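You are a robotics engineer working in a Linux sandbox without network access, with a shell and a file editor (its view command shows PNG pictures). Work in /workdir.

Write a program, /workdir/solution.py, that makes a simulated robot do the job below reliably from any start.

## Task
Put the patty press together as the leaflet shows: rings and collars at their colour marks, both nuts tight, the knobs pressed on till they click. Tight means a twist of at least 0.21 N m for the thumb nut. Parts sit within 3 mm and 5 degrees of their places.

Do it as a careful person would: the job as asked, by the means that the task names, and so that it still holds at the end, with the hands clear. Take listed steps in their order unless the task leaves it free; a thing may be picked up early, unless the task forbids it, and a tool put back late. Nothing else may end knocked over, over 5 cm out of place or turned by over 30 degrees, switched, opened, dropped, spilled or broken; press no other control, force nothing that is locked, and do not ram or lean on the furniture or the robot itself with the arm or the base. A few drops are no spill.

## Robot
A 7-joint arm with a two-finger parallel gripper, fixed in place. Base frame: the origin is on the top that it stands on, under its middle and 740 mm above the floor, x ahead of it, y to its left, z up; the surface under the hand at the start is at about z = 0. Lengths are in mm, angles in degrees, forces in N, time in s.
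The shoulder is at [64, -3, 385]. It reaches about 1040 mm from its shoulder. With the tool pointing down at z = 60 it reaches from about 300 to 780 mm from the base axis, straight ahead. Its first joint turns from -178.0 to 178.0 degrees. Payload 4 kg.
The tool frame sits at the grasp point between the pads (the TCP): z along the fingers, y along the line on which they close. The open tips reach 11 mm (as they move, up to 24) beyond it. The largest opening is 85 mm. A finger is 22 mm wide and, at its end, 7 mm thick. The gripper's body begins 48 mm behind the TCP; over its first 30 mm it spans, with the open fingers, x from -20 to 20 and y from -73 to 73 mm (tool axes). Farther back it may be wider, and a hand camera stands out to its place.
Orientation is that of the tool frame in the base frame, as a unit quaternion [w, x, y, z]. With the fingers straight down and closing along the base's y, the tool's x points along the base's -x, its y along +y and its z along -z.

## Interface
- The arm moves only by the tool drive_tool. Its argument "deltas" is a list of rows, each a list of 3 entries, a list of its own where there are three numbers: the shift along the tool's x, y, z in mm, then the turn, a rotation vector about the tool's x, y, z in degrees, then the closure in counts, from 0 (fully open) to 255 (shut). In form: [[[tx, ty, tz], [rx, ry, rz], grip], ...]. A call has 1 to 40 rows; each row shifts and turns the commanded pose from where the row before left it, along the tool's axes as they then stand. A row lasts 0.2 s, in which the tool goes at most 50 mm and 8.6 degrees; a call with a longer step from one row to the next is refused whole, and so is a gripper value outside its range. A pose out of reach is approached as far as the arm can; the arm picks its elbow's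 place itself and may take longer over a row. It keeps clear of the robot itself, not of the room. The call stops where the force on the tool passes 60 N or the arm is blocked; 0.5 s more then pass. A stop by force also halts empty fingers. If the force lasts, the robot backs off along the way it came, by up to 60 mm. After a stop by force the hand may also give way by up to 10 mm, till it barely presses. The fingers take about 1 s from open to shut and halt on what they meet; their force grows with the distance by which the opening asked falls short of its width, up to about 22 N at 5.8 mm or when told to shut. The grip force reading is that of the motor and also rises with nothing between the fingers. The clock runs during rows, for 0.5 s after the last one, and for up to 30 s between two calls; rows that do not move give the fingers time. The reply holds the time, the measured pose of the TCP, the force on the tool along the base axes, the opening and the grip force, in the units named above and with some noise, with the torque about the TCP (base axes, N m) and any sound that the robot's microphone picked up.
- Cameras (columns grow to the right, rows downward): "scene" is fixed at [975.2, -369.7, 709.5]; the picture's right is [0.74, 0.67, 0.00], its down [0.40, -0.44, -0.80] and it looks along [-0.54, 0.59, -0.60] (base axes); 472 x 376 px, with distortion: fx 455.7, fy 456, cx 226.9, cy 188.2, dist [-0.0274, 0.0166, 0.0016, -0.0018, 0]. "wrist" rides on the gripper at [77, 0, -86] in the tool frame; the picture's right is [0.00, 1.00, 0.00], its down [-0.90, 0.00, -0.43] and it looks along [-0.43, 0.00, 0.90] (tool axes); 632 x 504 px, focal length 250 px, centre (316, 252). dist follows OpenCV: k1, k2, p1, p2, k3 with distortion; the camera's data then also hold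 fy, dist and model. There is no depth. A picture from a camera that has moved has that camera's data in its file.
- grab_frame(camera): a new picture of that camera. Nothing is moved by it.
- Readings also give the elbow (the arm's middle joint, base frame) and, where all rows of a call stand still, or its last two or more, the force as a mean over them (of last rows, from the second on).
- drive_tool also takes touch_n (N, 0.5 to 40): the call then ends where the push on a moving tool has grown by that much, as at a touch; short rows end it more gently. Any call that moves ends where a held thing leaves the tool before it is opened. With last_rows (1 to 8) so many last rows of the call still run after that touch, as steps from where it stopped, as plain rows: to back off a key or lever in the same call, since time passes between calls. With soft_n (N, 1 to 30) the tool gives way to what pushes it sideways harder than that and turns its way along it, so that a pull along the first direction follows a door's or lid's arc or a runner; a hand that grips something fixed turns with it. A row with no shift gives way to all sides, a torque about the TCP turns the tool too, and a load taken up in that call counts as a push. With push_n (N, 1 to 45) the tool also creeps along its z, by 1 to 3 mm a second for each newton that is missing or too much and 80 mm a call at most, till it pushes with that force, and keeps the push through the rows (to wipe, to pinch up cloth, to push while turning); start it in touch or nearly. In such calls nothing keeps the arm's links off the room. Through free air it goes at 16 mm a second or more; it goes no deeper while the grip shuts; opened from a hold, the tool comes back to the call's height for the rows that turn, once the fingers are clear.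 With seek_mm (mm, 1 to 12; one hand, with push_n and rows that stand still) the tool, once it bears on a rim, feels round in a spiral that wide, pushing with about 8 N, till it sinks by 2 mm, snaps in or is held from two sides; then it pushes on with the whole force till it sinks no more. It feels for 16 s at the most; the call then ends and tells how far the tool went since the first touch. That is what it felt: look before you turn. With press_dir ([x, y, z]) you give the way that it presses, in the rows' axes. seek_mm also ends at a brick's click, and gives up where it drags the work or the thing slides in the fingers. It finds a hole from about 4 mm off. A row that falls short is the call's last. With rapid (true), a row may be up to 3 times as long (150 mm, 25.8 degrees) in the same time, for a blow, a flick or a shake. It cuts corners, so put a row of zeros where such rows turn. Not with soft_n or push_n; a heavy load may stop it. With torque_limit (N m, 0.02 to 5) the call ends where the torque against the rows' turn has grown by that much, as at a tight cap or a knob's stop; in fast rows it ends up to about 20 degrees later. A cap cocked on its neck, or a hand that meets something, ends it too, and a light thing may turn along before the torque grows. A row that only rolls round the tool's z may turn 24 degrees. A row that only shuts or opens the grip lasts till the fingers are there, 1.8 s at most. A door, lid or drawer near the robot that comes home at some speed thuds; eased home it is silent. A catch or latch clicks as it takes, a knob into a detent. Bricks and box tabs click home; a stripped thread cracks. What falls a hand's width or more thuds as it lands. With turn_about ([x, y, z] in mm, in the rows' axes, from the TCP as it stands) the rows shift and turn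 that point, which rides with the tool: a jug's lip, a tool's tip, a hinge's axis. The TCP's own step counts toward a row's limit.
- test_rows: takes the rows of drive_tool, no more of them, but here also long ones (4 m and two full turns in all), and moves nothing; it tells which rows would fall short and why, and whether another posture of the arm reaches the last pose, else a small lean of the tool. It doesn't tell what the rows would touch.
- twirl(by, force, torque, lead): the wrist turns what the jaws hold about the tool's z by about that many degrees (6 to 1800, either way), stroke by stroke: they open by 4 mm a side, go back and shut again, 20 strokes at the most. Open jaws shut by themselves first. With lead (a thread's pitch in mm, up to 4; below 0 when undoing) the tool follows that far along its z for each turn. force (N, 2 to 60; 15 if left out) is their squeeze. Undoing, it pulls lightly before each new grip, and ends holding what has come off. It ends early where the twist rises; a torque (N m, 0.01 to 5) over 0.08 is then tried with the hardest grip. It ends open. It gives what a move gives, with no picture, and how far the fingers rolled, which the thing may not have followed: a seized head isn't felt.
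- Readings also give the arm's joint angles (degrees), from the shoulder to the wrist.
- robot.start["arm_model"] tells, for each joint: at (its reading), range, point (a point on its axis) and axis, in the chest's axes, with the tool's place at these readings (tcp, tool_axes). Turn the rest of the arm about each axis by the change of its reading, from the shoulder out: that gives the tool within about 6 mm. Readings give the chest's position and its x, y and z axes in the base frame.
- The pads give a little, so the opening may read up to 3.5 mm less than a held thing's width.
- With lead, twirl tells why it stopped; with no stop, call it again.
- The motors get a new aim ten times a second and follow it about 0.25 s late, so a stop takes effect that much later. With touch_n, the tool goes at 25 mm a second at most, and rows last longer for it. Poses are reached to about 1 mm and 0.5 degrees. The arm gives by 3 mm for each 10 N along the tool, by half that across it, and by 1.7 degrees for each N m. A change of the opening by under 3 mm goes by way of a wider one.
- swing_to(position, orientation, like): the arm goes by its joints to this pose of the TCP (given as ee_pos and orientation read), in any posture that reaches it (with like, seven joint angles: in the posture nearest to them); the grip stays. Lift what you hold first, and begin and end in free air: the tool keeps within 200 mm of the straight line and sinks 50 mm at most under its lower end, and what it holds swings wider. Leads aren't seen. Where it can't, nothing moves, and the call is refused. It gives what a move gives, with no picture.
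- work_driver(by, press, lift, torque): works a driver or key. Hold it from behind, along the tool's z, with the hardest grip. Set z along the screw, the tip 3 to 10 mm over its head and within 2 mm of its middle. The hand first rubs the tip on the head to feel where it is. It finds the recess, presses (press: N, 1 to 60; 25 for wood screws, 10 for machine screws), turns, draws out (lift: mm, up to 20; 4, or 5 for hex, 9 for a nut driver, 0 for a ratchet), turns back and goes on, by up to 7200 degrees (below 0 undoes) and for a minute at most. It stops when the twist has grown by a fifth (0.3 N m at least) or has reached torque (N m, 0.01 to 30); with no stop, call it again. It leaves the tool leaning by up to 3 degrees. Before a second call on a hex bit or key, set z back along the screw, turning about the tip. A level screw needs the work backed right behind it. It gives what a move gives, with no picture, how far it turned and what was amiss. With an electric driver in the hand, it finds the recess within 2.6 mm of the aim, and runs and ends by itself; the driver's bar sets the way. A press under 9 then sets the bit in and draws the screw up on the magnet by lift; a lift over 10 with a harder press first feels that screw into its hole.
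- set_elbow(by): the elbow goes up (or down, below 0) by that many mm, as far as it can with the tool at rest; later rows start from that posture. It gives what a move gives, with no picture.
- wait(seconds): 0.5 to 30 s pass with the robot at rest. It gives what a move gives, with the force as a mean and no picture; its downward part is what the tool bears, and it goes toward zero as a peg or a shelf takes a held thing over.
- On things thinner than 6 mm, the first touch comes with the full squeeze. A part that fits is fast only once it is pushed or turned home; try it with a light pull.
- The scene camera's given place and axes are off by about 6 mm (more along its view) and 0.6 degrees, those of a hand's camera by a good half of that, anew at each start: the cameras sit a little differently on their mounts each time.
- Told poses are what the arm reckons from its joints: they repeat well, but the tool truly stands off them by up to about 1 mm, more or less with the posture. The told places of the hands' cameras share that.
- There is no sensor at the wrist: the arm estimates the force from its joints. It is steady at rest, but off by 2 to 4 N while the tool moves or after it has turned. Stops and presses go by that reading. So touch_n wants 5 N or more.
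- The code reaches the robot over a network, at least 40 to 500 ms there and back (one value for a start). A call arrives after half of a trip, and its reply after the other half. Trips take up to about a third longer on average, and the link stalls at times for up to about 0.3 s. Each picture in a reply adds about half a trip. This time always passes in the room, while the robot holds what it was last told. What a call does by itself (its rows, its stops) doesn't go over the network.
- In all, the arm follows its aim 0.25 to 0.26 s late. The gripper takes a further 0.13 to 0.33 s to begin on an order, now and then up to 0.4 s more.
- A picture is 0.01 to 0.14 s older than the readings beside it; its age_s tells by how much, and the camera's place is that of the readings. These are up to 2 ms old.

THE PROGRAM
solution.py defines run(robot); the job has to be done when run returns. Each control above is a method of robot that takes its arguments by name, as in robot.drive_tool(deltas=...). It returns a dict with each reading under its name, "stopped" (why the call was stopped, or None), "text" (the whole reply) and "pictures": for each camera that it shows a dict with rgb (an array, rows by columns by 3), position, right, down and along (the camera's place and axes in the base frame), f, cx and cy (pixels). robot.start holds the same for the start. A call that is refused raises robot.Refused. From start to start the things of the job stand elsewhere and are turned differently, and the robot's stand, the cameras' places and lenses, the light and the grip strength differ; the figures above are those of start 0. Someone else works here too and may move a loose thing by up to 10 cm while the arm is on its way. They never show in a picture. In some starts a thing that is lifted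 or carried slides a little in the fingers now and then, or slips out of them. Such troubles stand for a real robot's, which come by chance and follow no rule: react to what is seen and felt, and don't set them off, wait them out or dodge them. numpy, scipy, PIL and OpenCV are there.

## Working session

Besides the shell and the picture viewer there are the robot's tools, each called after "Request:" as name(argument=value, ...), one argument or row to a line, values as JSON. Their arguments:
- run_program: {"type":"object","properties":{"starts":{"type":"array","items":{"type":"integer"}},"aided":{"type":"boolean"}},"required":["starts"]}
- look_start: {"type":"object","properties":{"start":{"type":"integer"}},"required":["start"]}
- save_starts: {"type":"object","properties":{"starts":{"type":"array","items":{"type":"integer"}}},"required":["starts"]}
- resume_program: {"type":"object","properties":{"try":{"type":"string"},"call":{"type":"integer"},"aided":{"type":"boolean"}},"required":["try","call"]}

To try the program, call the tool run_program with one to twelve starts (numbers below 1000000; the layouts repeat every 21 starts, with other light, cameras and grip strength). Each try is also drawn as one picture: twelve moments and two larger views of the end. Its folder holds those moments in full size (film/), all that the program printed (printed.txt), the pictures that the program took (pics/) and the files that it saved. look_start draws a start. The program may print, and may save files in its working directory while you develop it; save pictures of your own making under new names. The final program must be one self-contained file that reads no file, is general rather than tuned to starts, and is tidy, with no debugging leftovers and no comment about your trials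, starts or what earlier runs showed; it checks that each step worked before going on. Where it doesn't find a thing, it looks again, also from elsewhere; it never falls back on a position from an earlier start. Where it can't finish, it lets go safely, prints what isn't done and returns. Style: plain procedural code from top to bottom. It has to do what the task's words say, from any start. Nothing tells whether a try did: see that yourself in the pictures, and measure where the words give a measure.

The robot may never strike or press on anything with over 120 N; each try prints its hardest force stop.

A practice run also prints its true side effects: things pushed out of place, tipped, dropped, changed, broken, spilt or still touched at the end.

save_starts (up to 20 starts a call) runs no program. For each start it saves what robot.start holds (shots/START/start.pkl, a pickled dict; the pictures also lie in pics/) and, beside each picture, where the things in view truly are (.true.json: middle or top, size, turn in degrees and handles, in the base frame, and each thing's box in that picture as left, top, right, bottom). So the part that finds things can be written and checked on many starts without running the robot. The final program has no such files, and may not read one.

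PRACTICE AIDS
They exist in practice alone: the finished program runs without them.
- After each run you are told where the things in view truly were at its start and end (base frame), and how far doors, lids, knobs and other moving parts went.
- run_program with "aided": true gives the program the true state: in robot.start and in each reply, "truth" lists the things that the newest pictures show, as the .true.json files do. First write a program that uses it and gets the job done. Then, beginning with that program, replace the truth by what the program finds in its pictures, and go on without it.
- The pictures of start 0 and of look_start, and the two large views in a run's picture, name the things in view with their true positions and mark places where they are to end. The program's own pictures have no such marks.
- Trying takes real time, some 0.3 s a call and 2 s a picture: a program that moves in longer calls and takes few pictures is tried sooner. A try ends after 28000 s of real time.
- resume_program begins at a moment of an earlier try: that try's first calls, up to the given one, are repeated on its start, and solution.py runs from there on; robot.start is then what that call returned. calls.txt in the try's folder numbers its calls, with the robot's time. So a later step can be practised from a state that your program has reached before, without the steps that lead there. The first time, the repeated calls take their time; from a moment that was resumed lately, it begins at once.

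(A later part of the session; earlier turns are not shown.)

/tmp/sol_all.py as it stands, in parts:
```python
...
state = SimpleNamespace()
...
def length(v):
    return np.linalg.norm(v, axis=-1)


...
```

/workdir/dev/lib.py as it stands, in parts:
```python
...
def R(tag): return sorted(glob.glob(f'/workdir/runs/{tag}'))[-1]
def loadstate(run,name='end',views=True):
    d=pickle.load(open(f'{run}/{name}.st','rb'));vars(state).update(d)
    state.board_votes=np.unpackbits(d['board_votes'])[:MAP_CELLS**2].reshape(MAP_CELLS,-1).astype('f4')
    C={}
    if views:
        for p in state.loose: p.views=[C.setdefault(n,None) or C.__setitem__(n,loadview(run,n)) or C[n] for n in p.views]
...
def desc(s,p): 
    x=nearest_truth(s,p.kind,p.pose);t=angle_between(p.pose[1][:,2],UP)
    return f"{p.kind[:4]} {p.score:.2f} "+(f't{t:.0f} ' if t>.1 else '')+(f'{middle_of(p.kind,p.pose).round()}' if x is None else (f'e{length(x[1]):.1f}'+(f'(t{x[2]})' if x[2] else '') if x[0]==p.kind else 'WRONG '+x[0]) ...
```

Request:
run_program(
  starts=[0,2,6,10],
  aided=true,
)

```text
start 0: the program ran to its end; ended at 553 s after 282 calls; force stops 0; side effects: none; picture: runs/017_start0/film.png
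truly, at the start (base frame, mm): press base middle [356.0, 166.0, 49.0], turned -87.0 degrees; red mould ring middle [139.0, 271.0, 24.0], turned -1.0 degrees; press plunger middle [-166.0, 359.0, 42.0], turned -4.0 degrees; red stem collar middle [610.0, 160.0, 15.0], turned 124.0 degrees; mould disc middle [245.0, 118.0, 6.0], turned 39.0 degrees; yellow mould ring middle [-52.0, 270.0, 24.0], turned 0.0 degrees; press plunger middle [-39.0, 347.0, 50.0], turned 130.0 degrees; yellow stem collar middle [657.0, 194.0, 15.0], turned 75.0 degrees; mould disc middle [52.0, 389.0, 14.0], turned -82.0 degrees; green mould ring middle [46.0, 272.0, 24.0], turned -114.0 degrees; press plunger middle [366.0, 350.0, 42.0], turned -177.0 degrees; green stem collar middle [563.0, 132.0, 15.0], turned 2.0 degrees; spacer sleeve middle [447.0, 373.0, 29.0], turned -168.0 degrees; spacer sleeve middle [795.0, 130.0, 29.0], turned 76.0 degrees; press bridge middle [725.0, 275.0, 25.0], turned 90.0 degrees; plunger knob middle [528.0, 209.0, 21.0], turned -107.0 degrees
truly, at the end (base frame, mm): press base middle [356.0, 166.0, 49.0], turned -87.0 degrees; red mould ring middle [353.0, 233.0, 30.0], turned -68.0 degrees; press plunger middle [361.0, 99.0, 67.0], turned 152.0 degrees; red stem collar middle [610.0, 160.0, 15.0], turned 124.0 degrees; yellow mould ring middle [356.0, 165.0, 30.0], turned -141.0 degrees; press plunger middle [357.0, 165.0, 67.0], turned -16.0 degrees; yellow stem collar middle [657.0, 194.0, 15.0], turned 75.0 degrees; green mould ring middle [362.0, 99.0, 30.0], turned -143.0 degrees; press plunger middle [353.0, 233.0, 67.0], turned 160.0 degrees; green stem collar middle [563.0, 132.0, 15.0], turned 2.0 degrees; spacer sleeve middle [350.0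, 286.0, 43.0], turned -155.0 degrees; spacer sleeve middle [363.0, 46.0, 43.0], turned -2.0 degrees; press bridge middle [357.0, 166.0, 77.0], turned 93.0 degrees; plunger knob middle [528.0, 209.0, 21.0], turned -107.0 degrees; plunger knob middle [596.0, 240.0, 21.0], turned 0.0 degrees; plunger knob middle [656.0, 267.0, 21.0], turned -143.0 degrees
Not done: the nut cannot be reached
13 fitted; cpu 76 | search6@30; slid nut [-1.   0.  -0.3]@250

start 2: the program ran to its end; ended at 803 s after 433 calls; force stops 0; side effects: none; picture: runs/017_start2/film.png
truly, at the start (base frame, mm): press base middle [488.0, 14.0, 49.0], turned -45.0 degrees; mould disc middle [138.0, 383.0, 6.0], turned -67.0 degrees; red mould ring middle [341.0, 16.0, 16.0], turned 29.0 degrees; press plunger middle [220.0, 377.0, 47.0], turned 96.0 degrees; red stem collar middle [591.0, -266.0, 15.0], turned -18.0 degrees; mould disc middle [352.0, 299.0, 14.0], turned -45.0 degrees; yellow mould ring middle [189.0, 263.0, 24.0], turned -45.0 degrees; press plunger middle [297.0, 119.0, 50.0], turned -112.0 degrees; yellow stem collar middle [584.0, -326.0, 15.0], turned -111.0 degrees; mould disc middle [350.0, -129.0, 6.0], turned -51.0 degrees; green mould ring middle [351.0, 191.0, 24.0], turned -126.0 degrees; press plunger middle [260.0, 290.0, 50.0], turned -122.0 degrees; green stem collar middle [465.0, -184.0, 7.0], turned -156.0 degrees; spacer sleeve middle [466.0, -262.0, 29.0], turned -28.0 degrees; spacer sleeve middle [651.0, -28.0, 29.0], turned 33.0 degrees; press bridge middle [743.0, -283.0, 25.0], turned 45.0 degrees
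truly, at the end (base frame, mm): press base middle [488.0, 14.0, 49.0], turned -45.0 degrees; red mould ring middle [440.0, 62.0, 30.0], turned 5.0 degrees; press plunger middle [536.0, -33.0, 67.0], turned -50.0 degrees; red stem collar middle [439.0, 63.0, 89.0], turned 62.0 degrees; yellow mould ring middle [488.0, 14.0, 30.0], turned -114.0 degrees; press plunger middle [488.0, 15.0, 67.0], turned -173.0 degrees; yellow stem collar middle [488.0, 14.0, 89.0], turned -83.0 degrees; green mould ring middle [536.0, -34.0, 30.0], turned -155.0 degrees; press plunger middle [439.0, 63.0, 67.0], turned 175.0 degrees; green stem collar middle [536.0, -33.0, 89.0], turned -120.0 degrees; spacer sleeve middle [403.0, 100.0, 43.0], turned 35.0 degrees; spacer sleeve middle [573.0, -70.0, 43.0], turned 51.0 degrees; press bridge middle [488.0, 14.0, 77.0], turned 135.0 degrees; plunger knob middle [439.0, 63.0, 111.0], turned -2.0 degrees; plunger knob middle [488.0, 15.0, 111.0], turned -64.0 degrees; plunger knob middle [536.0, -33.0, 111.0], turned -90.0 degrees
20 fitted; cpu 76 | search6@30; pickfail plunger@154; search0@159; slid collar [-2.1 -0.   2.4]@342; slid collar [-2.3 -0.1  3.2]@357

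start 6: the program ran to its end; ended at 636 s after 404 calls; force stops 0; side effects: none; picture: runs/017_start6/film.png
truly, at the start (base frame, mm): press base middle [258.0, 281.0, 49.0], turned -92.0 degrees; red mould ring middle [87.0, 296.0, 24.0], turned -115.0 degrees; press plunger middle [-78.0, 417.0, 50.0], turned -131.0 degrees; red stem collar middle [566.0, 251.0, 15.0], turned -178.0 degrees; mould disc middle [94.0, 387.0, 14.0], turned 45.0 degrees; yellow mould ring middle [-102.0, 304.0, 24.0], turned 0.0 degrees; press plunger middle [12.0, 388.0, 50.0], turned 21.0 degrees; yellow stem collar middle [604.0, 236.0, 15.0], turned -69.0 degrees; mould disc middle [-193.0, 260.0, 6.0], turned -70.0 degrees; green mould ring middle [-8.0, 309.0, 24.0], turned 107.0 degrees; press plunger middle [-196.0, 435.0, 42.0], turned 71.0 degrees; green stem collar middle [491.0, 231.0, 15.0], turned 40.0 degrees; spacer sleeve middle [538.0, 407.0, 37.0], turned -151.0 degrees; spacer sleeve middle [420.0, 244.0, 29.0], turned -170.0 degrees; press bridge middle [675.0, 325.0, 25.0], turned 90.0 degrees; plunger knob middle [485.0, 290.0, 21.0], turned 0.0 degrees
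truly, at the end (base frame, mm): press base middle [258.0, 281.0, 49.0], turned -92.0 degrees; red mould ring middle [261.0, 349.0, 30.0], turned -107.0 degrees; press plunger middle [257.0, 282.0, 67.0], turned 96.0 degrees; red stem collar middle [566.0, 251.0, 15.0], turned -178.0 degrees; yellow mould ring middle [257.0, 281.0, 30.0], turned -63.0 degrees; press plunger middle [261.0, 350.0, 67.0], turned -10.0 degrees; yellow stem collar middle [604.0, 236.0, 15.0], turned -69.0 degrees; green mould ring middle [255.0, 214.0, 30.0], turned 62.0 degrees; press plunger middle [255.0, 214.0, 67.0], turned -103.0 degrees; green stem collar middle [491.0, 231.0, 15.0], turned 40.0 degrees; spacer sleeve middle [255.0, 162.0, 43.0], turned -121.0 degrees; spacer sleeve middle [261.0, 401.0, 43.0], turned -109.0 degrees; press bridge middle [675.0, 325.0, 25.0], turned 90.0 degrees; plunger knob middle [485.0, 290.0, 21.0], turned 0.0 degrees; plunger knob middle [546.0, 290.0, 21.0], turned 0.0 degrees; plunger knob middle [607.0, 290.0, 21.0], turned 0.0 degrees
Not done: the bridge could not be put at its place
11 fitted; cpu 113 | travelfail@24; search8@37; travelfail@65; insertfail@65; setdown True@70; search0@75; travelfail@225; insertfail@225; search4@238; setdown True@270; search0@275; pickfail bridge@297; search0@302; pickfail bridge@306; search0@311; pickfail bridge@315; search0@320; pickfail bridge@324; search2@333; pickfail bridge@337; search0@342; pickfail bridge@346; search2@355; pickfail bridge@359; search0@364; pickfail bridge@368; search0@373; pickfail bridge@377; search2@386; pickfail bridge@390; search0@395

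start 10: the program ran to its end; ended at 824 s after 437 calls; force stops 0; side effects: none; picture: runs/017_start10/film.png
truly, at the start (base frame, mm): press base middle [346.0, 372.0, 49.0], turned -5.0 degrees; mould disc middle [-175.0, 310.0, 6.0], turned 81.0 degrees; red mould ring middle [122.0, 320.0, 24.0], turned 0.0 degrees; press plunger middle [-75.0, 455.0, 50.0], turned 59.0 degrees; red stem collar middle [577.0, 207.0, 15.0], turned -114.0 degrees; mould disc middle [239.0, 230.0, 6.0], turned -107.0 degrees; yellow mould ring middle [-92.0, 298.0, 24.0], turned -114.0 degrees; press plunger middle [21.0, 447.0, 50.0], turned 15.0 degrees; yellow stem collar middle [651.0, 220.0, 15.0], turned 0.0 degrees; mould disc middle [347.0, 189.0, 6.0], turned 78.0 degrees; green mould ring middle [10.0, 299.0, 24.0], turned 172.0 degrees; press plunger middle [122.0, 420.0, 50.0], turned 0.0 degrees; green stem collar middle [507.0, 244.0, 15.0], turned 12.0 degrees; spacer sleeve middle [546.0, 122.0, 29.0], turned 82.0 degrees; spacer sleeve middle [369.0, 270.0, 29.0], turned -20.0 degrees; press bridge middle [725.0, 325.0, 25.0], turned 90.0 degrees
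truly, at the end (base frame, mm): press base middle [346.0, 372.0, 49.0], turned -5.0 degrees; red mould ring middle [279.0, 379.0, 30.0], turned 3.0 degrees; press plunger middle [414.0, 366.0, 67.0], turned 10.0 degrees; red stem collar middle [278.0, 379.0, 89.0], turned -93.0 degrees; yellow mould ring middle [347.0, 371.0, 30.0], turned 155.0 degrees; press plunger middle [347.0, 371.0, 67.0], turned -64.0 degrees; yellow stem collar middle [346.0, 371.0, 89.0], turned 4.0 degrees; green mould ring middle [415.0, 366.0, 30.0], turned 85.0 degrees; press plunger middle [279.0, 379.0, 67.0], turned -4.0 degrees; green stem collar middle [414.0, 367.0, 89.0], turned -22.0 degrees; spacer sleeve middle [466.0, 361.0, 43.0], turned -14.0 degrees; spacer sleeve middle [226.0, 384.0, 43.0], turned 23.0 degrees; press bridge middle [347.0, 372.0, 77.0], turned 175.0 degrees; plunger knob middle [279.0, 379.0, 111.0], turned 30.0 degrees; plunger knob middle [347.0, 371.0, 111.0], turned 13.0 degrees; plunger knob middle [414.0, 366.0, 111.0], turned -84.0 degrees
20 fitted; cpu 69 | search8@35; slid plunger [-1.6  0.1  2.5]@169
```

```bash
cd /workdir/runs && cat > ../lg.sh <<'E'
#!/bin/bash
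# lg.sh run from to  (calls)
awk -F'[/ ]' -v a=$2 -v b=$3 '$2>=a && $2<=b' /workdir/runs/$1/log.txt | grep -v ' look ' | sed -E 's/ +/ /g; s/\[ /[/g; s/ \]/]/g; s/\. / /g; s/\.\]/]/g' | cut -c1-${4:-170}
E
chmod +x ../lg.sh; ../lg.sh 017_start0 222 282; ls 017_start0 | grep -v pkl | tr '\n' ' '
```

```text
391/222 drive [362.2 48.3 169.9] F [-1.2 0.4 -2] w 32.7 j [15 49] 
391/223 base True d [0.2 0.2] -0.04
391/223 fitted True sleeve [119.9 -0.4 14] t0.0 s0.56
391/223 == PUT bridge black 0 cpu 72
391/223 pick bridge [724.2 274.6 20.1] t0.0 s0.70 cost 6 lean 0.0 to [355.6 166.1 72]
397/224 swing [724 275 168] [22 74 -1 19 2 86 67] dq 1 w 32.7
397/225 sight True bridge [724.5 274.8 19.7] t0.0 s0.64 d [0.3 0.2 -0.3]
400/226 drive [724.9 275 63.7] F [-0.8 -0.2 -0.9] w 43.6 j [22 67] 
400/227 sight True bridge [724.5 274.6 19.9] t0.0 s0.46 d [-0 -0.2 0.1]
402/228 drive [724.5 274.7 43.8] F [-0.2 1.3 0.2] w 43.6 j [22 67] 
403/229 drive [724.4 274.7 44.1] F [0.4 1.5 0.2] w 32.0 j [22 67] 
405/231 drive [724.2 273.9 170.3] F [-0.4 0 -4.1] w 32.0 j [22 67] 
411/232 swing [355 167 170] [29 28 0 125 1 27 63] dq 0 w 32.0
411/233 held True bridge [-0.2 0.2 24.2] t179.8 s0.49 was 0.49 d [-0 0 0]
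411/233 base True d [0.1 -0.5] -0.06
412/234 drive [355.5 166 141.8] F [-0.5 0.4 -1.4] w 32.0 j [29 62] 
412/235 held True bridge [-0.2 0.2 24.2] t179.8 s0.49 was 0.49 d [0 -0 0]
412/235 base True d [0.4 -0.2] -0.01
413/236 drive [356.1 165.7 137] F [0.6 -0.1 -2.5] w 32.0 j [29 63] 
418/237 drive [356 165.5 96.7] F [0 -0.1 -0.6] w 32.0 j [29 62] stopped in row 21: the force on the tool changed by as much as was ask 
418/237 foot [356.3 165.2 72.5] 0.2
420/238 drive [356 165.5 96.7] F [0.4 -0.1 1] w 43.6 j [29 62] 
421/239 drive [355.3 165.4 167.8] F [-0.8 0.7 -2.4] w 43.6 j [28 62] 
421/240 base True d [-0.7 0.1] 0.02
421/240 fitted True bridge [0.3 0.5 72] t0.0 s0.51
421/240 == PUT nut black -120 cpu 73
421/240 pick nut [539.2 309.5 8] t0.0 s0.67 cost 2 lean 0.0 to [348.7 285.3 89.6]
425/241 swing [539 309 174] [32 48 -2 77 2 55 109] dq 1 w 43.6
425/242 sight True nut [539.6 309.5 8] t0.0 s0.71 d [0.4 -0 0]
427/243 drive [539 309.8 57.4] F [0.8 -0.6 -1.1] w 40.9 j [32 109] 
427/244 sight True nut [539.3 309.9 8] t0.0 s0.62 d [-0.2 0.4 -0]
429/245 drive [539.3 309.3 38] F [0.4 0 -0.9] w 40.9 j [32 108] 
430/246 drive [539.2 309.3 37.8] F [0.7 0.2 -1] w 29.0 j [32 108] 
433/248 drive [539.2 309.2 174.8] F [1.3 2 -1] w 29.0 j [32 109] 
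435/249 swing [348 285 175] [43 32 -2 112 2 35 110] dq 2 w 29.0
435/250 held True nut [-1.2 0.3 29.5] t176.2 s0.53 was 0.62 d [-1 0 -0.3]
435/250 !! slid nut [-1 0 -0.3]
435/250 base True d [0.6 -0] 0.01
436/251 drive [350.3 285.2 135] F [0.6 0.1 -0.1] w 29.0 j [37 114] 
436/252 held True nut [-1.1 0.3 29.5] t176.2 s0.53 was 0.53 d [0.1 0 0]
436/252 base True d [0.4 0.2] 0.04
438/253 drive [350.4 284.9 130.5] F [0.5 1.6 -0.8] w 29.0 j [37 114] 
440/254 drive [350.4 285.2 119.4] F [0.9 0.8 -0.4] w 29.0 j [37 114] stopped in row 7: the force on the tool changed by as much as was aske 
440/254 foot [349.8 285.9 89.9] 0.2
441/255 drive [350.4 285.2 119.3] F [0.4 0.6 -0.8] w 41.6 j [37 114] 
442/256 drive [349.4 284.6 168.6] F [0.4 0.3 -3.2] w 41.6 j [36 113] 
442/257 base True d [-0.5 -0.3] 0.00
442/257 fitted True nut [-120.4 0.1 89.6] t0.0 s0.65
442/257 == TIGHTEN
451/258 swing [349 286 175] [45 32 0 112 -1 36 -31] dq 1 w 41.2
451/259 base True d [0.3 0.5] -0.03
451/259 fitted True nut [-120 -0.2 89.6] t0.0 s0.69
453/260 drive [348.8 285.7 133.3] F [-3.1 1 2.6] w 39.6 j [45 -31] 
454/261 drive [349.1 285.7 118.8] F [0.2 0.6 2.4] w 39.3 j [45 -31] 
459/262 drive [349.2 285.8 119.2] F [6.7 -4.1 -7.1] w 39.3 j [2 175] 
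466/263 drive [349.6 285.6 117.1] F [1.7 0.2 2.2] w 29.0 j [54 -37] 
472/264 drive [348.8 286.1 118.1] F [6 -4.9 -7.8] w 38.9 j [1 164] 
477/265 drive [349.8 285.5 115.9] F [2.6 -0.9 1.2] w 28.4 j [58 -41] 
482/266 drive [348.9 285.5 117] F [6.4 -3.6 -8.7] w 39.3 j [2 160] 
487/267 drive [349.4 285.7 115.1] F [2.5 -2.7 -1.7] w 28.7 j [62 -42] 
492/268 drive [350 285.7 116.2] F [7.2 -3.9 -8] w 39.6 j [3 158] 
497/269 drive [349.3 285.6 114] F [1.6 -1.9 0.5] w 29.0 j [63 -44] 
502/270 drive [349.4 285.7 114.1] F [7.3 -3.4 -7.7] w 38.9 j [3 156] 
507/271 drive [349.5 285.4 112.6] F [0.4 -2 1] w 29.0 j [62 -45] 
512/272 drive [349.4 285.4 113.1] F [5.2 -4.7 -9] w 38.9 j [3 156] 
517/273 drive [349.4 285.4 111.2] F [1.6 -1.1 0.5] w 29.0 j [63 -44] 
522/274 drive [350 285.6 112.1] F [4.3 -4.6 -8.1] w 38.9 j [3 155] 
527/275 drive [349.2 285.6 110.1] F [-1 0.1 1.2] w 29.7 j [63 -44] 
532/276 drive [349.2 285.6 110.6] F [5.1 -3.8 -6.8] w 38.9 j [4 155] 
534/277 drive [348.5 286 109.4] F [3.5 -1.6 -3.9] w 29.0 j [28 98] 
537/278 drive [349 286.1 110.5] F [4.6 -2.7 -8.5] w 38.9 j [6 147] 
550/279 twirl [349.2 285.9 109.6] F [4.9 -2.1 -7.3] w 43.9 j [6 136] the twist at the wrist rose to the torque asked for 2.0
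552/280 drive [348 286.1 167.9] F [5.3 -2.7 -8.6] w 43.9 j [4 141] 
552/281 base True d [-0.5 0.3] 0.05
552/281 fitted True nut [-120.3 -0.2 82] t0.0 s0.63
552/281 == PUT nut black 120 cpu 75
c101.st c118.st c135.st c152.st c169.st c188.st c206.st c223.st c240.st c257.st c281.st c30.st c47.st c66.st c84.st calls.txt end.st film film.png log.txt pics printed.txt solution.py 
```

View /workdir/runs/017_start6/film.png

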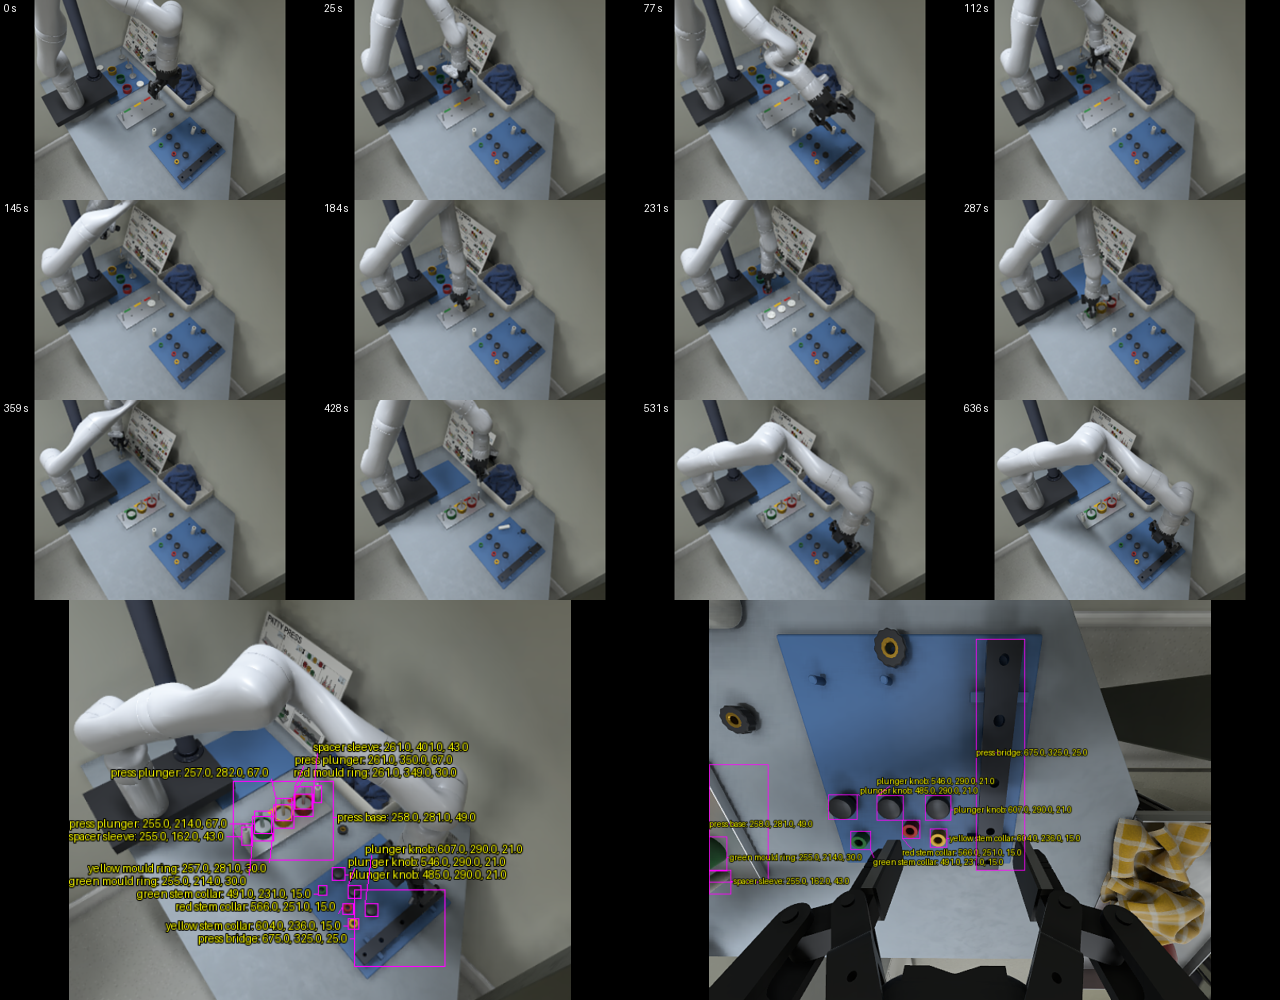

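```bash
cd /workdir/runs && ../lg.sh 017_start6 21 24 230; echo; ../lg.sh 017_start6 58 68; echo; ../lg.sh 017_start6 221 227;../lg.sh 017_start6 238 277| grep -v 'base True';  ../lg.sh 017_start6 294 297; grep -h REFUSED */log.txt | cut -c1-200 | head
```

```text
50/21 drive [539.7 287.6 193.2] F [-0.7 -0.5 0] w 85.3 j [48 -161] 
50/22 REFUSED swing_to it found no way there; nothing moved {'position': [27.98455142265862, 334.22789694723843, 198.84628589949665], 'orientation': [-0.015404825383854398, 0.9093076195846097, -0.40540038799854505, -0.092589792800
56/23 swing [268 397 193] [67 32 13 110 -24 36 -139] dq 1 w 85.3
56/23 REFUSED swing_to it found no way there; nothing moved {'position': [27.98455142265862, 334.22789694723843, 198.84628589949665], 'orientation': [-0.015404825383854398, 0.9093076195846097, -0.40540038799854505, -0.092589792800
57/24 swing [186 395 194] [76 29 14 116 -27 35 -129] dq 0 w 85.3
57/24 REFUSED swing_to it found no way there; nothing moved {'position': [27.98455142265862, 334.22789694723843, 198.84628589949665], 'orientation': [-0.015404825383854398, 0.9093076195846097, -0.40540038799854505, -0.092589792800
57/24 REFUSED swing_to it found no way there; nothing moved {'position': [68.36854913201766, 359.6660350277654, 198.98984604001475], 'orientation': [-0.016782939647676413, 0.8625588971930227, -0.4969905150646099, -0.09333225458410
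57/24 !! travelfail

134/58 sight True disc [-191.8 260.6 0] t0.0 s0.74 d [1 0.2 0]
136/59 drive [-192.1 260.2 42.6] F [1.1 -0.6 -0.2] w 57.7 j [93 -31] 
136/60 sight True disc [-193 260.5 0] t0.0 s0.69 d [-1.2 -0.1 0]
138/61 drive [-193.1 260.5 25] F [0.2 -0.2 0.1] w 57.7 j [94 -33] 
140/62 drive [-193.1 260.3 25] F [-0.4 -0.3 0.4] w 46.4 j [94 -33] 
142/64 drive [-192.9 260.3 170.3] F [0.3 0.6 0] w 46.4 j [88 -22] 
145/65 swing [-226 368 217] [69 52 -72 129 -74 -31 12] dq 2 w 46.4
145/65 REFUSED swing_to it found no way there; nothing moved {'position': [258.0611293562261, 280.6285277134185, 170.00099888131854], 'orientation': [-0.00177621158257197
145/65 REFUSED swing_to it found no way there; nothing moved {'position': [82.16542793675298, 409.17042268757814, 154.55671271005434], 'orientation': [-0.1687717058819544
145/65 REFUSED swing_to it found no way there; nothing moved {'position': [85.03604642673749, 405.5892104199593, 154.33616220357203], 'orientation': [-0.16526486413526087
145/65 REFUSED swing_to it found no way there; nothing moved {'position': [-76.66582390856149, 420.80514923358595, 170.55332428050968], 'orientation': [-0.259089780188635
145/65 !! travelfail
145/65 !! insertfail
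145/65 foot [-237.8 374.8 196.3] 34.8
151/66 swing [-6 417 204] [50 35 -50 135 -51 -13 35] dq 1 w 46.4
156/67 swing [420 110 170] [15 30 -2 118 2 32 80] dq 2 w 46.4
158/68 drive [419.9 109.9 42.6] F [0.2 -1.1 -1] w 46.4 j [16 78] 

388/221 drive [538.1 406.6 70] F [0.2 -0.4 -0.1] w 31.6 j [40 22] 
390/222 drive [538.3 406.7 70.4] F [0.2 -0.4 0.3] w 20.0 j [40 22] 
392/224 drive [537.3 406.6 207.5] F [1.1 -1.8 -0.2] w 20.0 j [40 22] 
394/225 swing [340 428 209] [56 39 -1 89 0 52 5] dq 13 the held thing left the tool; the commanded pose is now the measured one thud w 0.0
394/225 !! travelfail
394/225 !! insertfail
394/225 foot [340.4 427.8 146.3] 0.2
396/226 drive [343.1 426.5 208.5] F [0 -1.5 0] w 31.9 j [56 5] 
397/227 drive [343 426.5 208.5] F [-0.1 -1.3 -0.1] w 69.9 j [56 5] 
411/238 searched [] bridge [675.2 324.9 19.9] t0.0 s0.69 sleeve [476 365.2 18.7] t90.3 s0.68
411/238 !! search4
411/238 pick sleeve [419.7 243.4 0] t0.0 s0.70 cost 7 lean 0.0 to [261.6 401 14]
417/239 swing [419 243 207] [34 31 0 105 0 44 -6] dq 0 w 69.9
417/240 sight True sleeve [419.7 243.1 0] t0.0 s0.76 d [0.1 -0.3 0]
419/241 drive [419.6 242.8 91.8] F [0 -1 0.4] w 31.9 j [34 -6] 
419/242 sight True sleeve [419.9 243.5 -0] t0.0 s0.65 d [0.2 0.4 -0]
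422/243 drive [420.3 243.2 62.1] F [0.3 0.8 -0.7] w 31.9 j [34 -6] 
423/244 drive [420.2 243.2 62] F [0.5 0.8 -0.5] w 19.7 j [34 -6] 
426/246 drive [420 243.2 207] F [0.5 0 -1.6] w 19.7 j [34 -6] 
428/247 swing [261 401 208] [62 33 -2 102 1 45 24] dq 1 w 19.7
428/248 held True sleeve [-0.4 0.2 62] t179.9 s0.58 was 0.58 d [-0.3 0 0]
429/249 drive [261.4 401.7 168.4] F [0.7 -0.4 -0.4] w 19.7 j [62 24] 
429/250 held True sleeve [-0.4 0.2 62] t179.9 s0.58 was 0.58 d [-0 -0 0]
430/251 drive [261.6 401.6 162.9] F [0.5 0 -0.6] w 19.7 j [62 24] 
439/252 drive [261.7 401.5 76.1] F [2.3 1.8 1.2] w 19.7 j [62 23] 
440/253 drive [261.4 401.2 76.1] F [-0.7 0.2 0.1] w 19.7 j [62 23] stopped in row 2: the force on the tool changed by as much as was aske 
440/253 foot [261.5 400.6 14.1] 0.1
441/254 drive [261.4 401.2 76] F [-0.6 0.4 -0.7] w 32.5 j [62 23] 
443/255 drive [260.8 401.1 168.6] F [-1.4 -1.1 -0.2] w 32.5 j [61 23] 
443/256 fitted True sleeve [-119.8 -0.3 14] t0.0 s0.62
443/256 == PUT sleeve pale 120 cpu 82
443/256 pick sleeve [476 365.2 18.7] t90.3 s0.68 cost 23 lean 34.0 to [420 110 3]
448/257 swing [458 451 172] [40 43 -4 115 29 -20 5] dq 0 w 32.5
450/258 swing [476 365 170] [22 50 -2 128 42 -52 -2] dq 2 w 32.5
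450/259 sight True sleeve [501.2 417 18.8] t91.0 s0.74 d [0.1 -0.5 0.4]
452/260 drive [476.7 365 61.9] F [1.8 -2.4 3.5] w 32.5 j [23 8] 
452/261 sight True sleeve [501.7 416.9 17.8] t91.4 s0.77 d [0.5 -0.2 -1]
455/262 drive [477.9 364.9 31.3] F [-0.1 -0.5 -0.5] w 32.5 j [20 6] 
456/263 drive [477.9 364.9 31.3] F [-0.6 -0.3 -0.1] w 19.7 j [20 6] 
458/265 drive [477.5 364.3 170.1] F [-0.2 -0.1 0.9] w 19.7 j [19 -5] 
464/266 swing [556 369 272] [44 32 1 100 40 21 29] dq 0 w 19.7
466/267 swing [416 124 203] [42 36 -1 111 37 55 36] dq 0 w 19.7
468/268 drive [416.2 123.7 75.2] F [-5.4 2.5 -4.8] w 19.7 j [45 23] 
471/269 drive [416 123.3 58] F [0.4 0 -0.1] w 19.7 j [46 21] stopped in row 12: the force on the tool changed by as much as was ask 
473/270 drive [416.1 123.3 57.9] F [0.4 0.2 -0.6] w 32.5 j [46 21] 
473/270 !! setdown True
475/271 drive [415.7 123 171.2] F [-0.1 0.1 -1.3] w 32.5 j [42 32] 
476/272 drive [415.7 123 171] F [0.2 0 -1.3] w 70.5 j [42 32] 
478/274 drive [378.2 111.4 170.9] F [0 1 -0.6] w 70.5 j [45 27] 
478/275 searched [] bridge [675.2 324.9 19.9] t0.0 s0.69 sleeve [420.1 110.1 -0] t0.0 s0.77
478/275 !! search0
478/275 pick sleeve [420.1 110.1 -0] t0.0 s0.77 cost 9 lean 7.0 to [255.3 161 14]
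483/276 swing [421 112 208] [21 28 -2 112 10 44 51] dq 1 w 70.5
483/277 sight True sleeve [420 110 -0] t0.0 s0.66 d [-0.1 -0.1 -0]
514/294 swing [675 325 169] [28 68 -1 34 1 78 62] dq 0 w 31.6
514/295 sight True bridge [675 324.9 20] t0.0 s0.62 d [-0.2 0 0.1]
516/296 drive [675.3 325.1 63.8] F [1.3 -0.8 -0.3] w 43.5 j [27 62] 
516/297 sight False bridge [675.3 324.6 20.1] t0.0 s0.34 d [0.4 -0.4 0.1]
516/297 !! pickfail bridge
46/23   REFUSED swing_to it found no way there; nothing moved {'position': [73.88119668937817, 342.83974130838436, 226.05868254724948], 'orientation': [0.04485142213795935, 0.9961621646233431, 0.07245
49/24   REFUSED swing_to it found no way there; nothing moved {'position': [73.88119668937817, 342.83974130838436, 226.05868254724948], 'orientation': [0.04485142213795935, 0.9961621646233431, 0.07245
49/24   REFUSED swing_to it found no way there; nothing moved {'position': [98.43974819547178, 357.2712171495371, 230.42754117174394], 'orientation': [0.0428510499927946, 0.9979057975286143, 0.0456540
49/24   REFUSED swing_to it found no way there; nothing moved {'position': [94.8836967393955, 353.6484899136448, 227.8733669372981], 'orientation': [0.04961157037727003, 0.9970054769669693, 0.05660634
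46/22   REFUSED swing_to it found no way there; nothing moved {'position': [84.98513749029924, 332.8111997560881, 237.42921111260233], 'orientation': [-0.1057984782628676, 0.8928210983793518, 0.427558
149/81   REFUSED swing_to it found no way there; nothing moved {'position': [414.70643468558313, 364.59485241242925, 170.59912036028743], 'orientation': [-0.0005365800285018764, 0.9607232405780148, -0
50/22   REFUSED swing_to it found no way there; nothing moved {'position': [27.98455142265862, 334.22789694723843, 198.84628589949665], 'orientation': [-0.015404825383854398, 0.9093076195846097, -0.40
56/23   REFUSED swing_to it found no way there; nothing moved {'position': [27.98455142265862, 334.22789694723843, 198.84628589949665], 'orientation': [-0.015404825383854398, 0.9093076195846097, -0.40
57/24   REFUSED swing_to it found no way there; nothing moved {'position': [27.98455142265862, 334.22789694723843, 198.84628589949665], 'orientation': [-0.015404825383854398, 0.9093076195846097, -0.40
57/24   REFUSED swing_to it found no way there; nothing moved {'position': [68.36854913201766, 359.6660350277654, 198.98984604001475], 'orientation': [-0.016782939647676413, 0.8625588971930227, -0.496
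```

```bash
cd /workdir/runs && ../lg.sh 017_start2 150 160; ../lg.sh 017_start2 339 347; ../lg.sh 017_start2 357 362;  ../lg.sh 017_start10 167 174; grep -h 'twirl\|snap' 017_*/log.txt | sed -E 's/ +/ /g; s/stopped in row.* as was//'; cd ../dev; cat > t18.py <<'E'
from lib import *
loadstate(R('017_start0'),'c281',views=False)
for p in state.loose: print(desc(0,p),p.pose[0])
c=state.clutter;print(c[length(c[:,:2]-[603,323])<60][:10]);print(c[length(c[:,:2]-[363,46])<60][:10])
E
python t18.py
```

```text
241/150 base True d [-0.2 0] 0.04
241/150 fitted True plunger [-66.6 0.4 25] t0.0 s0.65
241/150 == PUT plunger pale 0 cpu 49
241/150 pick plunger [295.7 119.1 8] t0.0 s0.58 cost 2 lean 0.0 to [486.7 13.5 25]
244/151 swing [295 119 228] [26 12 -1 134 1 35 146] dq 0 w 22.8
244/152 sight True plunger [296.6 118.3 8] t0.0 s0.69 d [0.9 -0.8 -0]
246/153 drive [296.4 118.3 126.2] F [0.4 1.2 0.4] w 22.8 j [26 144] 
246/154 sight False plunger [296 118.2 8] t0.0 s0.02 d [-0.6 -0.1 -0]
246/154 !! pickfail plunger
247/155 drive [297.1 118.4 169.6] F [-0.5 0.8 -0.7] w 22.8 j [26 146] 
249/156 drive [297.3 118.5 169.3] F [0 0.5 0.2] w 69.7 j [26 146] 
250/158 drive [301 158.4 169.4] F [-0.6 0.7 0.3] w 69.7 j [33 140] 
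250/159 searched [] plunger [230 366.9 9.2] t20.3 s0.55 plunger [362.7 181.6 8] t0.0 s0.60
250/159 !! search0
250/159 pick plunger [362.7 181.6 8] t0.0 s0.60 cost 1 lean 0.0 to [486.7 13.5 25]
256/160 swing [362 181 227] [31 21 0 119 0 40 124] dq 0 w 69.7
684/339 swing [439 61 174] [8 31 -1 116 1 33 125] dq 1 w 21.2
684/340 held True collar [0.5 0.1 29] t179.9 s0.54 was 0.54 d [-0 -0.1 0]
684/340 base True d [0.2 0.3] 0.01
686/341 drive [438.9 62 147.7] F [-1.2 1.7 -1] w 21.2 j [8 125] 
686/342 held True collar [-1.6 0 31.4] t176.5 s0.48 was 0.54 d [-2.1 -0 2.4]
686/342 !! slid collar [-2.1 -0 2.4]
686/342 base True d [-0.3 0.2] 0.05
687/343 drive [438.9 62.4 144.8] F [-3 0.6 -0.1] w 21.2 j [4 128] 
691/344 drive [439.7 62.1 111.7] F [3.6 -1.2 3.6] w 21.2 j [4 128] 
691/344 foot [439.6 62.3 80.2] 0.2
693/345 drive [439.6 62 111.6] F [1.4 1.1 -1.1] w 34.5 j [4 128] 
694/346 drive [438.1 62.4 169] F [2.2 1.3 -1.2] w 34.5 j [3 127] 
694/347 base True d [-0.5 -0.1] -0.15
694/347 fitted True collar [-69 0.1 82] t0.0 s0.54
694/347 == PUT collar yellow 0 cpu 69
694/347 pick collar [583.4 -325.7 8] t0.0 s0.71 cost 7 lean 0.0 to [486.5 14.5 82]
708/357 held True collar [-2.2 0.1 31.3] t179.8 s0.55 was 0.63 d [-2.3 -0.1 3.2]
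708/357 !! slid collar [-2.3 -0.1 3.2]
708/357 base True d [0.6 0.2] 0.08
710/358 drive [486.5 17.2 148.8] F [-0.2 0.2 0.7] w 22.1 j [2 89] 
710/359 held True collar [-2.2 0.1 31.3] t179.8 s0.55 was 0.55 d [-0 -0.1 -0]
710/359 base True d [-0 -0.1] 0.04
711/360 drive [487.3 17 144.7] F [0.5 1.3 1.1] w 22.1 j [2 89] 
715/361 drive [487.3 16.6 110.1] F [-0.5 -3.1 1.8] w 22.1 j [2 88] 
715/361 foot [487.4 14.3 78.8] 0.3
716/362 drive [486.8 16.8 108.6] F [-0.1 -0.5 -0.4] w 34.7 j [2 88] 
272/167 drive [21.4 446.5 228.5] F [-1.9 -1.1 -2.3] w 9.9 j [83 -85] 
275/168 swing [348 370 228] [53 33 2 97 -1 50 -110] dq 1 w 9.9
275/169 held True plunger [-2.3 -0 85.2] t179.9 s0.49 was 0.55 d [-1.6 0.1 2.5]
275/169 !! slid plunger [-1.6 0.1 2.5]
275/169 base True d [0.1 -0.1] 0.09
277/170 drive [348.1 368.7 139.5] F [-0.1 -0.2 -0.4] w 9.9 j [53 -109] 
277/171 held True plunger [-2.1 0.2 85.2] t179.9 s0.49 was 0.49 d [0.2 0.2 -0]
277/171 base True d [-0.4 0.5] 0.01
278/172 drive [347.5 369.7 135.4] F [-1.6 0.3 -0.8] w 9.9 j [53 -109] 
281/173 drive [347.4 369.7 107.5] F [0.2 -1.8 3.8] w 9.9 j [53 -109] 
281/173 foot [346 371.5 22.3] 0.1
283/174 drive [347.3 369.7 107.5] F [0.7 -0.3 0.2] w 22.1 j [53 -109] 
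550/279 twirl [349.2 285.9 109.6] F [ 4.9 -2.1 -7.3] w 43.9 j [ 6. 136.] the twist at the wrist rose to the torque asked for 2.0
543/287 twirl [226.8 382.9 110.1] F [-5.7 -7.8 0.1] w 43.9 j [ 29. 128.] the twist at the wrist rose to the torque asked for 17.0
681/329 twirl [465.2 360.1 110.2] F [-7. -5.9 -1.8] w 43.9 j [ 11. 130.] the twist at the wrist rose to the torque asked for 12.0
776/397 drive [278.6 378.4 132.2] F [-0.7 -2. 6.2] w 30.3 j [ 59. -21.] snap 
798/414 drive [346.8 371.2 132. ] F [-0.1 0.2 1.6] w 30.9 j [ 53. -67.]  aske snap 
821/431 drive [414.3 366.4 132.6] F [-2.2 -1. 5.1] w 30.9 j [ 47. -131.] snap 
530/285 twirl [402.4 98.9 110.6] F [-2.3 0.7 -0.1] w 43.7 j [-22. 142.] the twist at the wrist rose to the torque asked for 2.0
666/327 twirl [572.1 -70.4 110. ] F [-1.4 0.3 -1.1] w 43.7 j [-39. 129.] the twist at the wrist rose to the torque asked for 2.0
756/395 drive [438.3 63. 132.5] F [ 0. -1.1 0.4] w 29.9 j [ 9. 125.]  aske snap 
778/412 drive [488.2 14.6 132.7] F [-1.1 0.7 1.6] w 30.4 j [ 2. 34.]  aske snap 
800/429 drive [535.4 -32.9 132.5] F [-0.8 -0.3 0.5] w 30.4 j [ -5. 111.]  aske snap 
knob 0.67 e0.7 [527.55 208.48   8.  ]
knob 0.71 [595. 239.  21.] [595.45 239.41   8.  ]
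knob 0.72 [655. 266.  21.] [655.5 266.4   8. ]
coll 0.75 e0.8 [609.44 159.44   8.  ]
coll 0.75 e0.7 [656.5  193.54   8.  ]
coll 0.73 e0.8 [562.46 131.4    8.  ]
nut 0.72 t166 [603. 322.  21.] [602.94 320.06  29.04]
[]
[]
```

```bash
cd /workdir && ls && wc src/*.py && cat mk.sh lg.sh && ls runs 2>/dev/null | tail -20
```

```text
__pycache__
dev
lg.sh
mk.sh
pics
runs
shots
solution.py
src
start0
  330  2077 14485 src/1_head.py
  218  1439 10862 src/2_vision.py
  116   728  6021 src/3_room.py
  124   661  5640 src/4_moving.py
  110   681  5690 src/5_finding.py
  277  1852 14019 src/6_parts.py
  110   812  5968 src/7_planning.py
  272  1441 12049 src/8_handling.py
   36   150  1444 src/9_run.py
 1593  9841 76178 total
#!/bin/bash
cd /workdir; cat src/[0-9]*.py dev/debug.py "$@" > solution.py; python -m pyflakes solution.py 2>/dev/null; python -m py_compile solution.py
#!/bin/bash
# lg.sh run from to  (calls)
awk -F'[/ ]' -v a=$2 -v b=$3 '$2>=a && $2<=b' /workdir/runs/$1/log.txt | grep -v ' look ' | sed -E 's/ +/ /g; s/\[ /[/g; s/ \]/]/g; s/\. / /g; s/\.\]/]/g' | cut -c1-${4:-170}
015_start3
015_start4
015_start5
015_start6
015_start7
015_start8
015_start9
016_start12
016_start13
016_start14
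016_start15
016_start16
016_start17
016_start18
016_start19
016_start20
017_start0
017_start10
017_start2
017_start6
```

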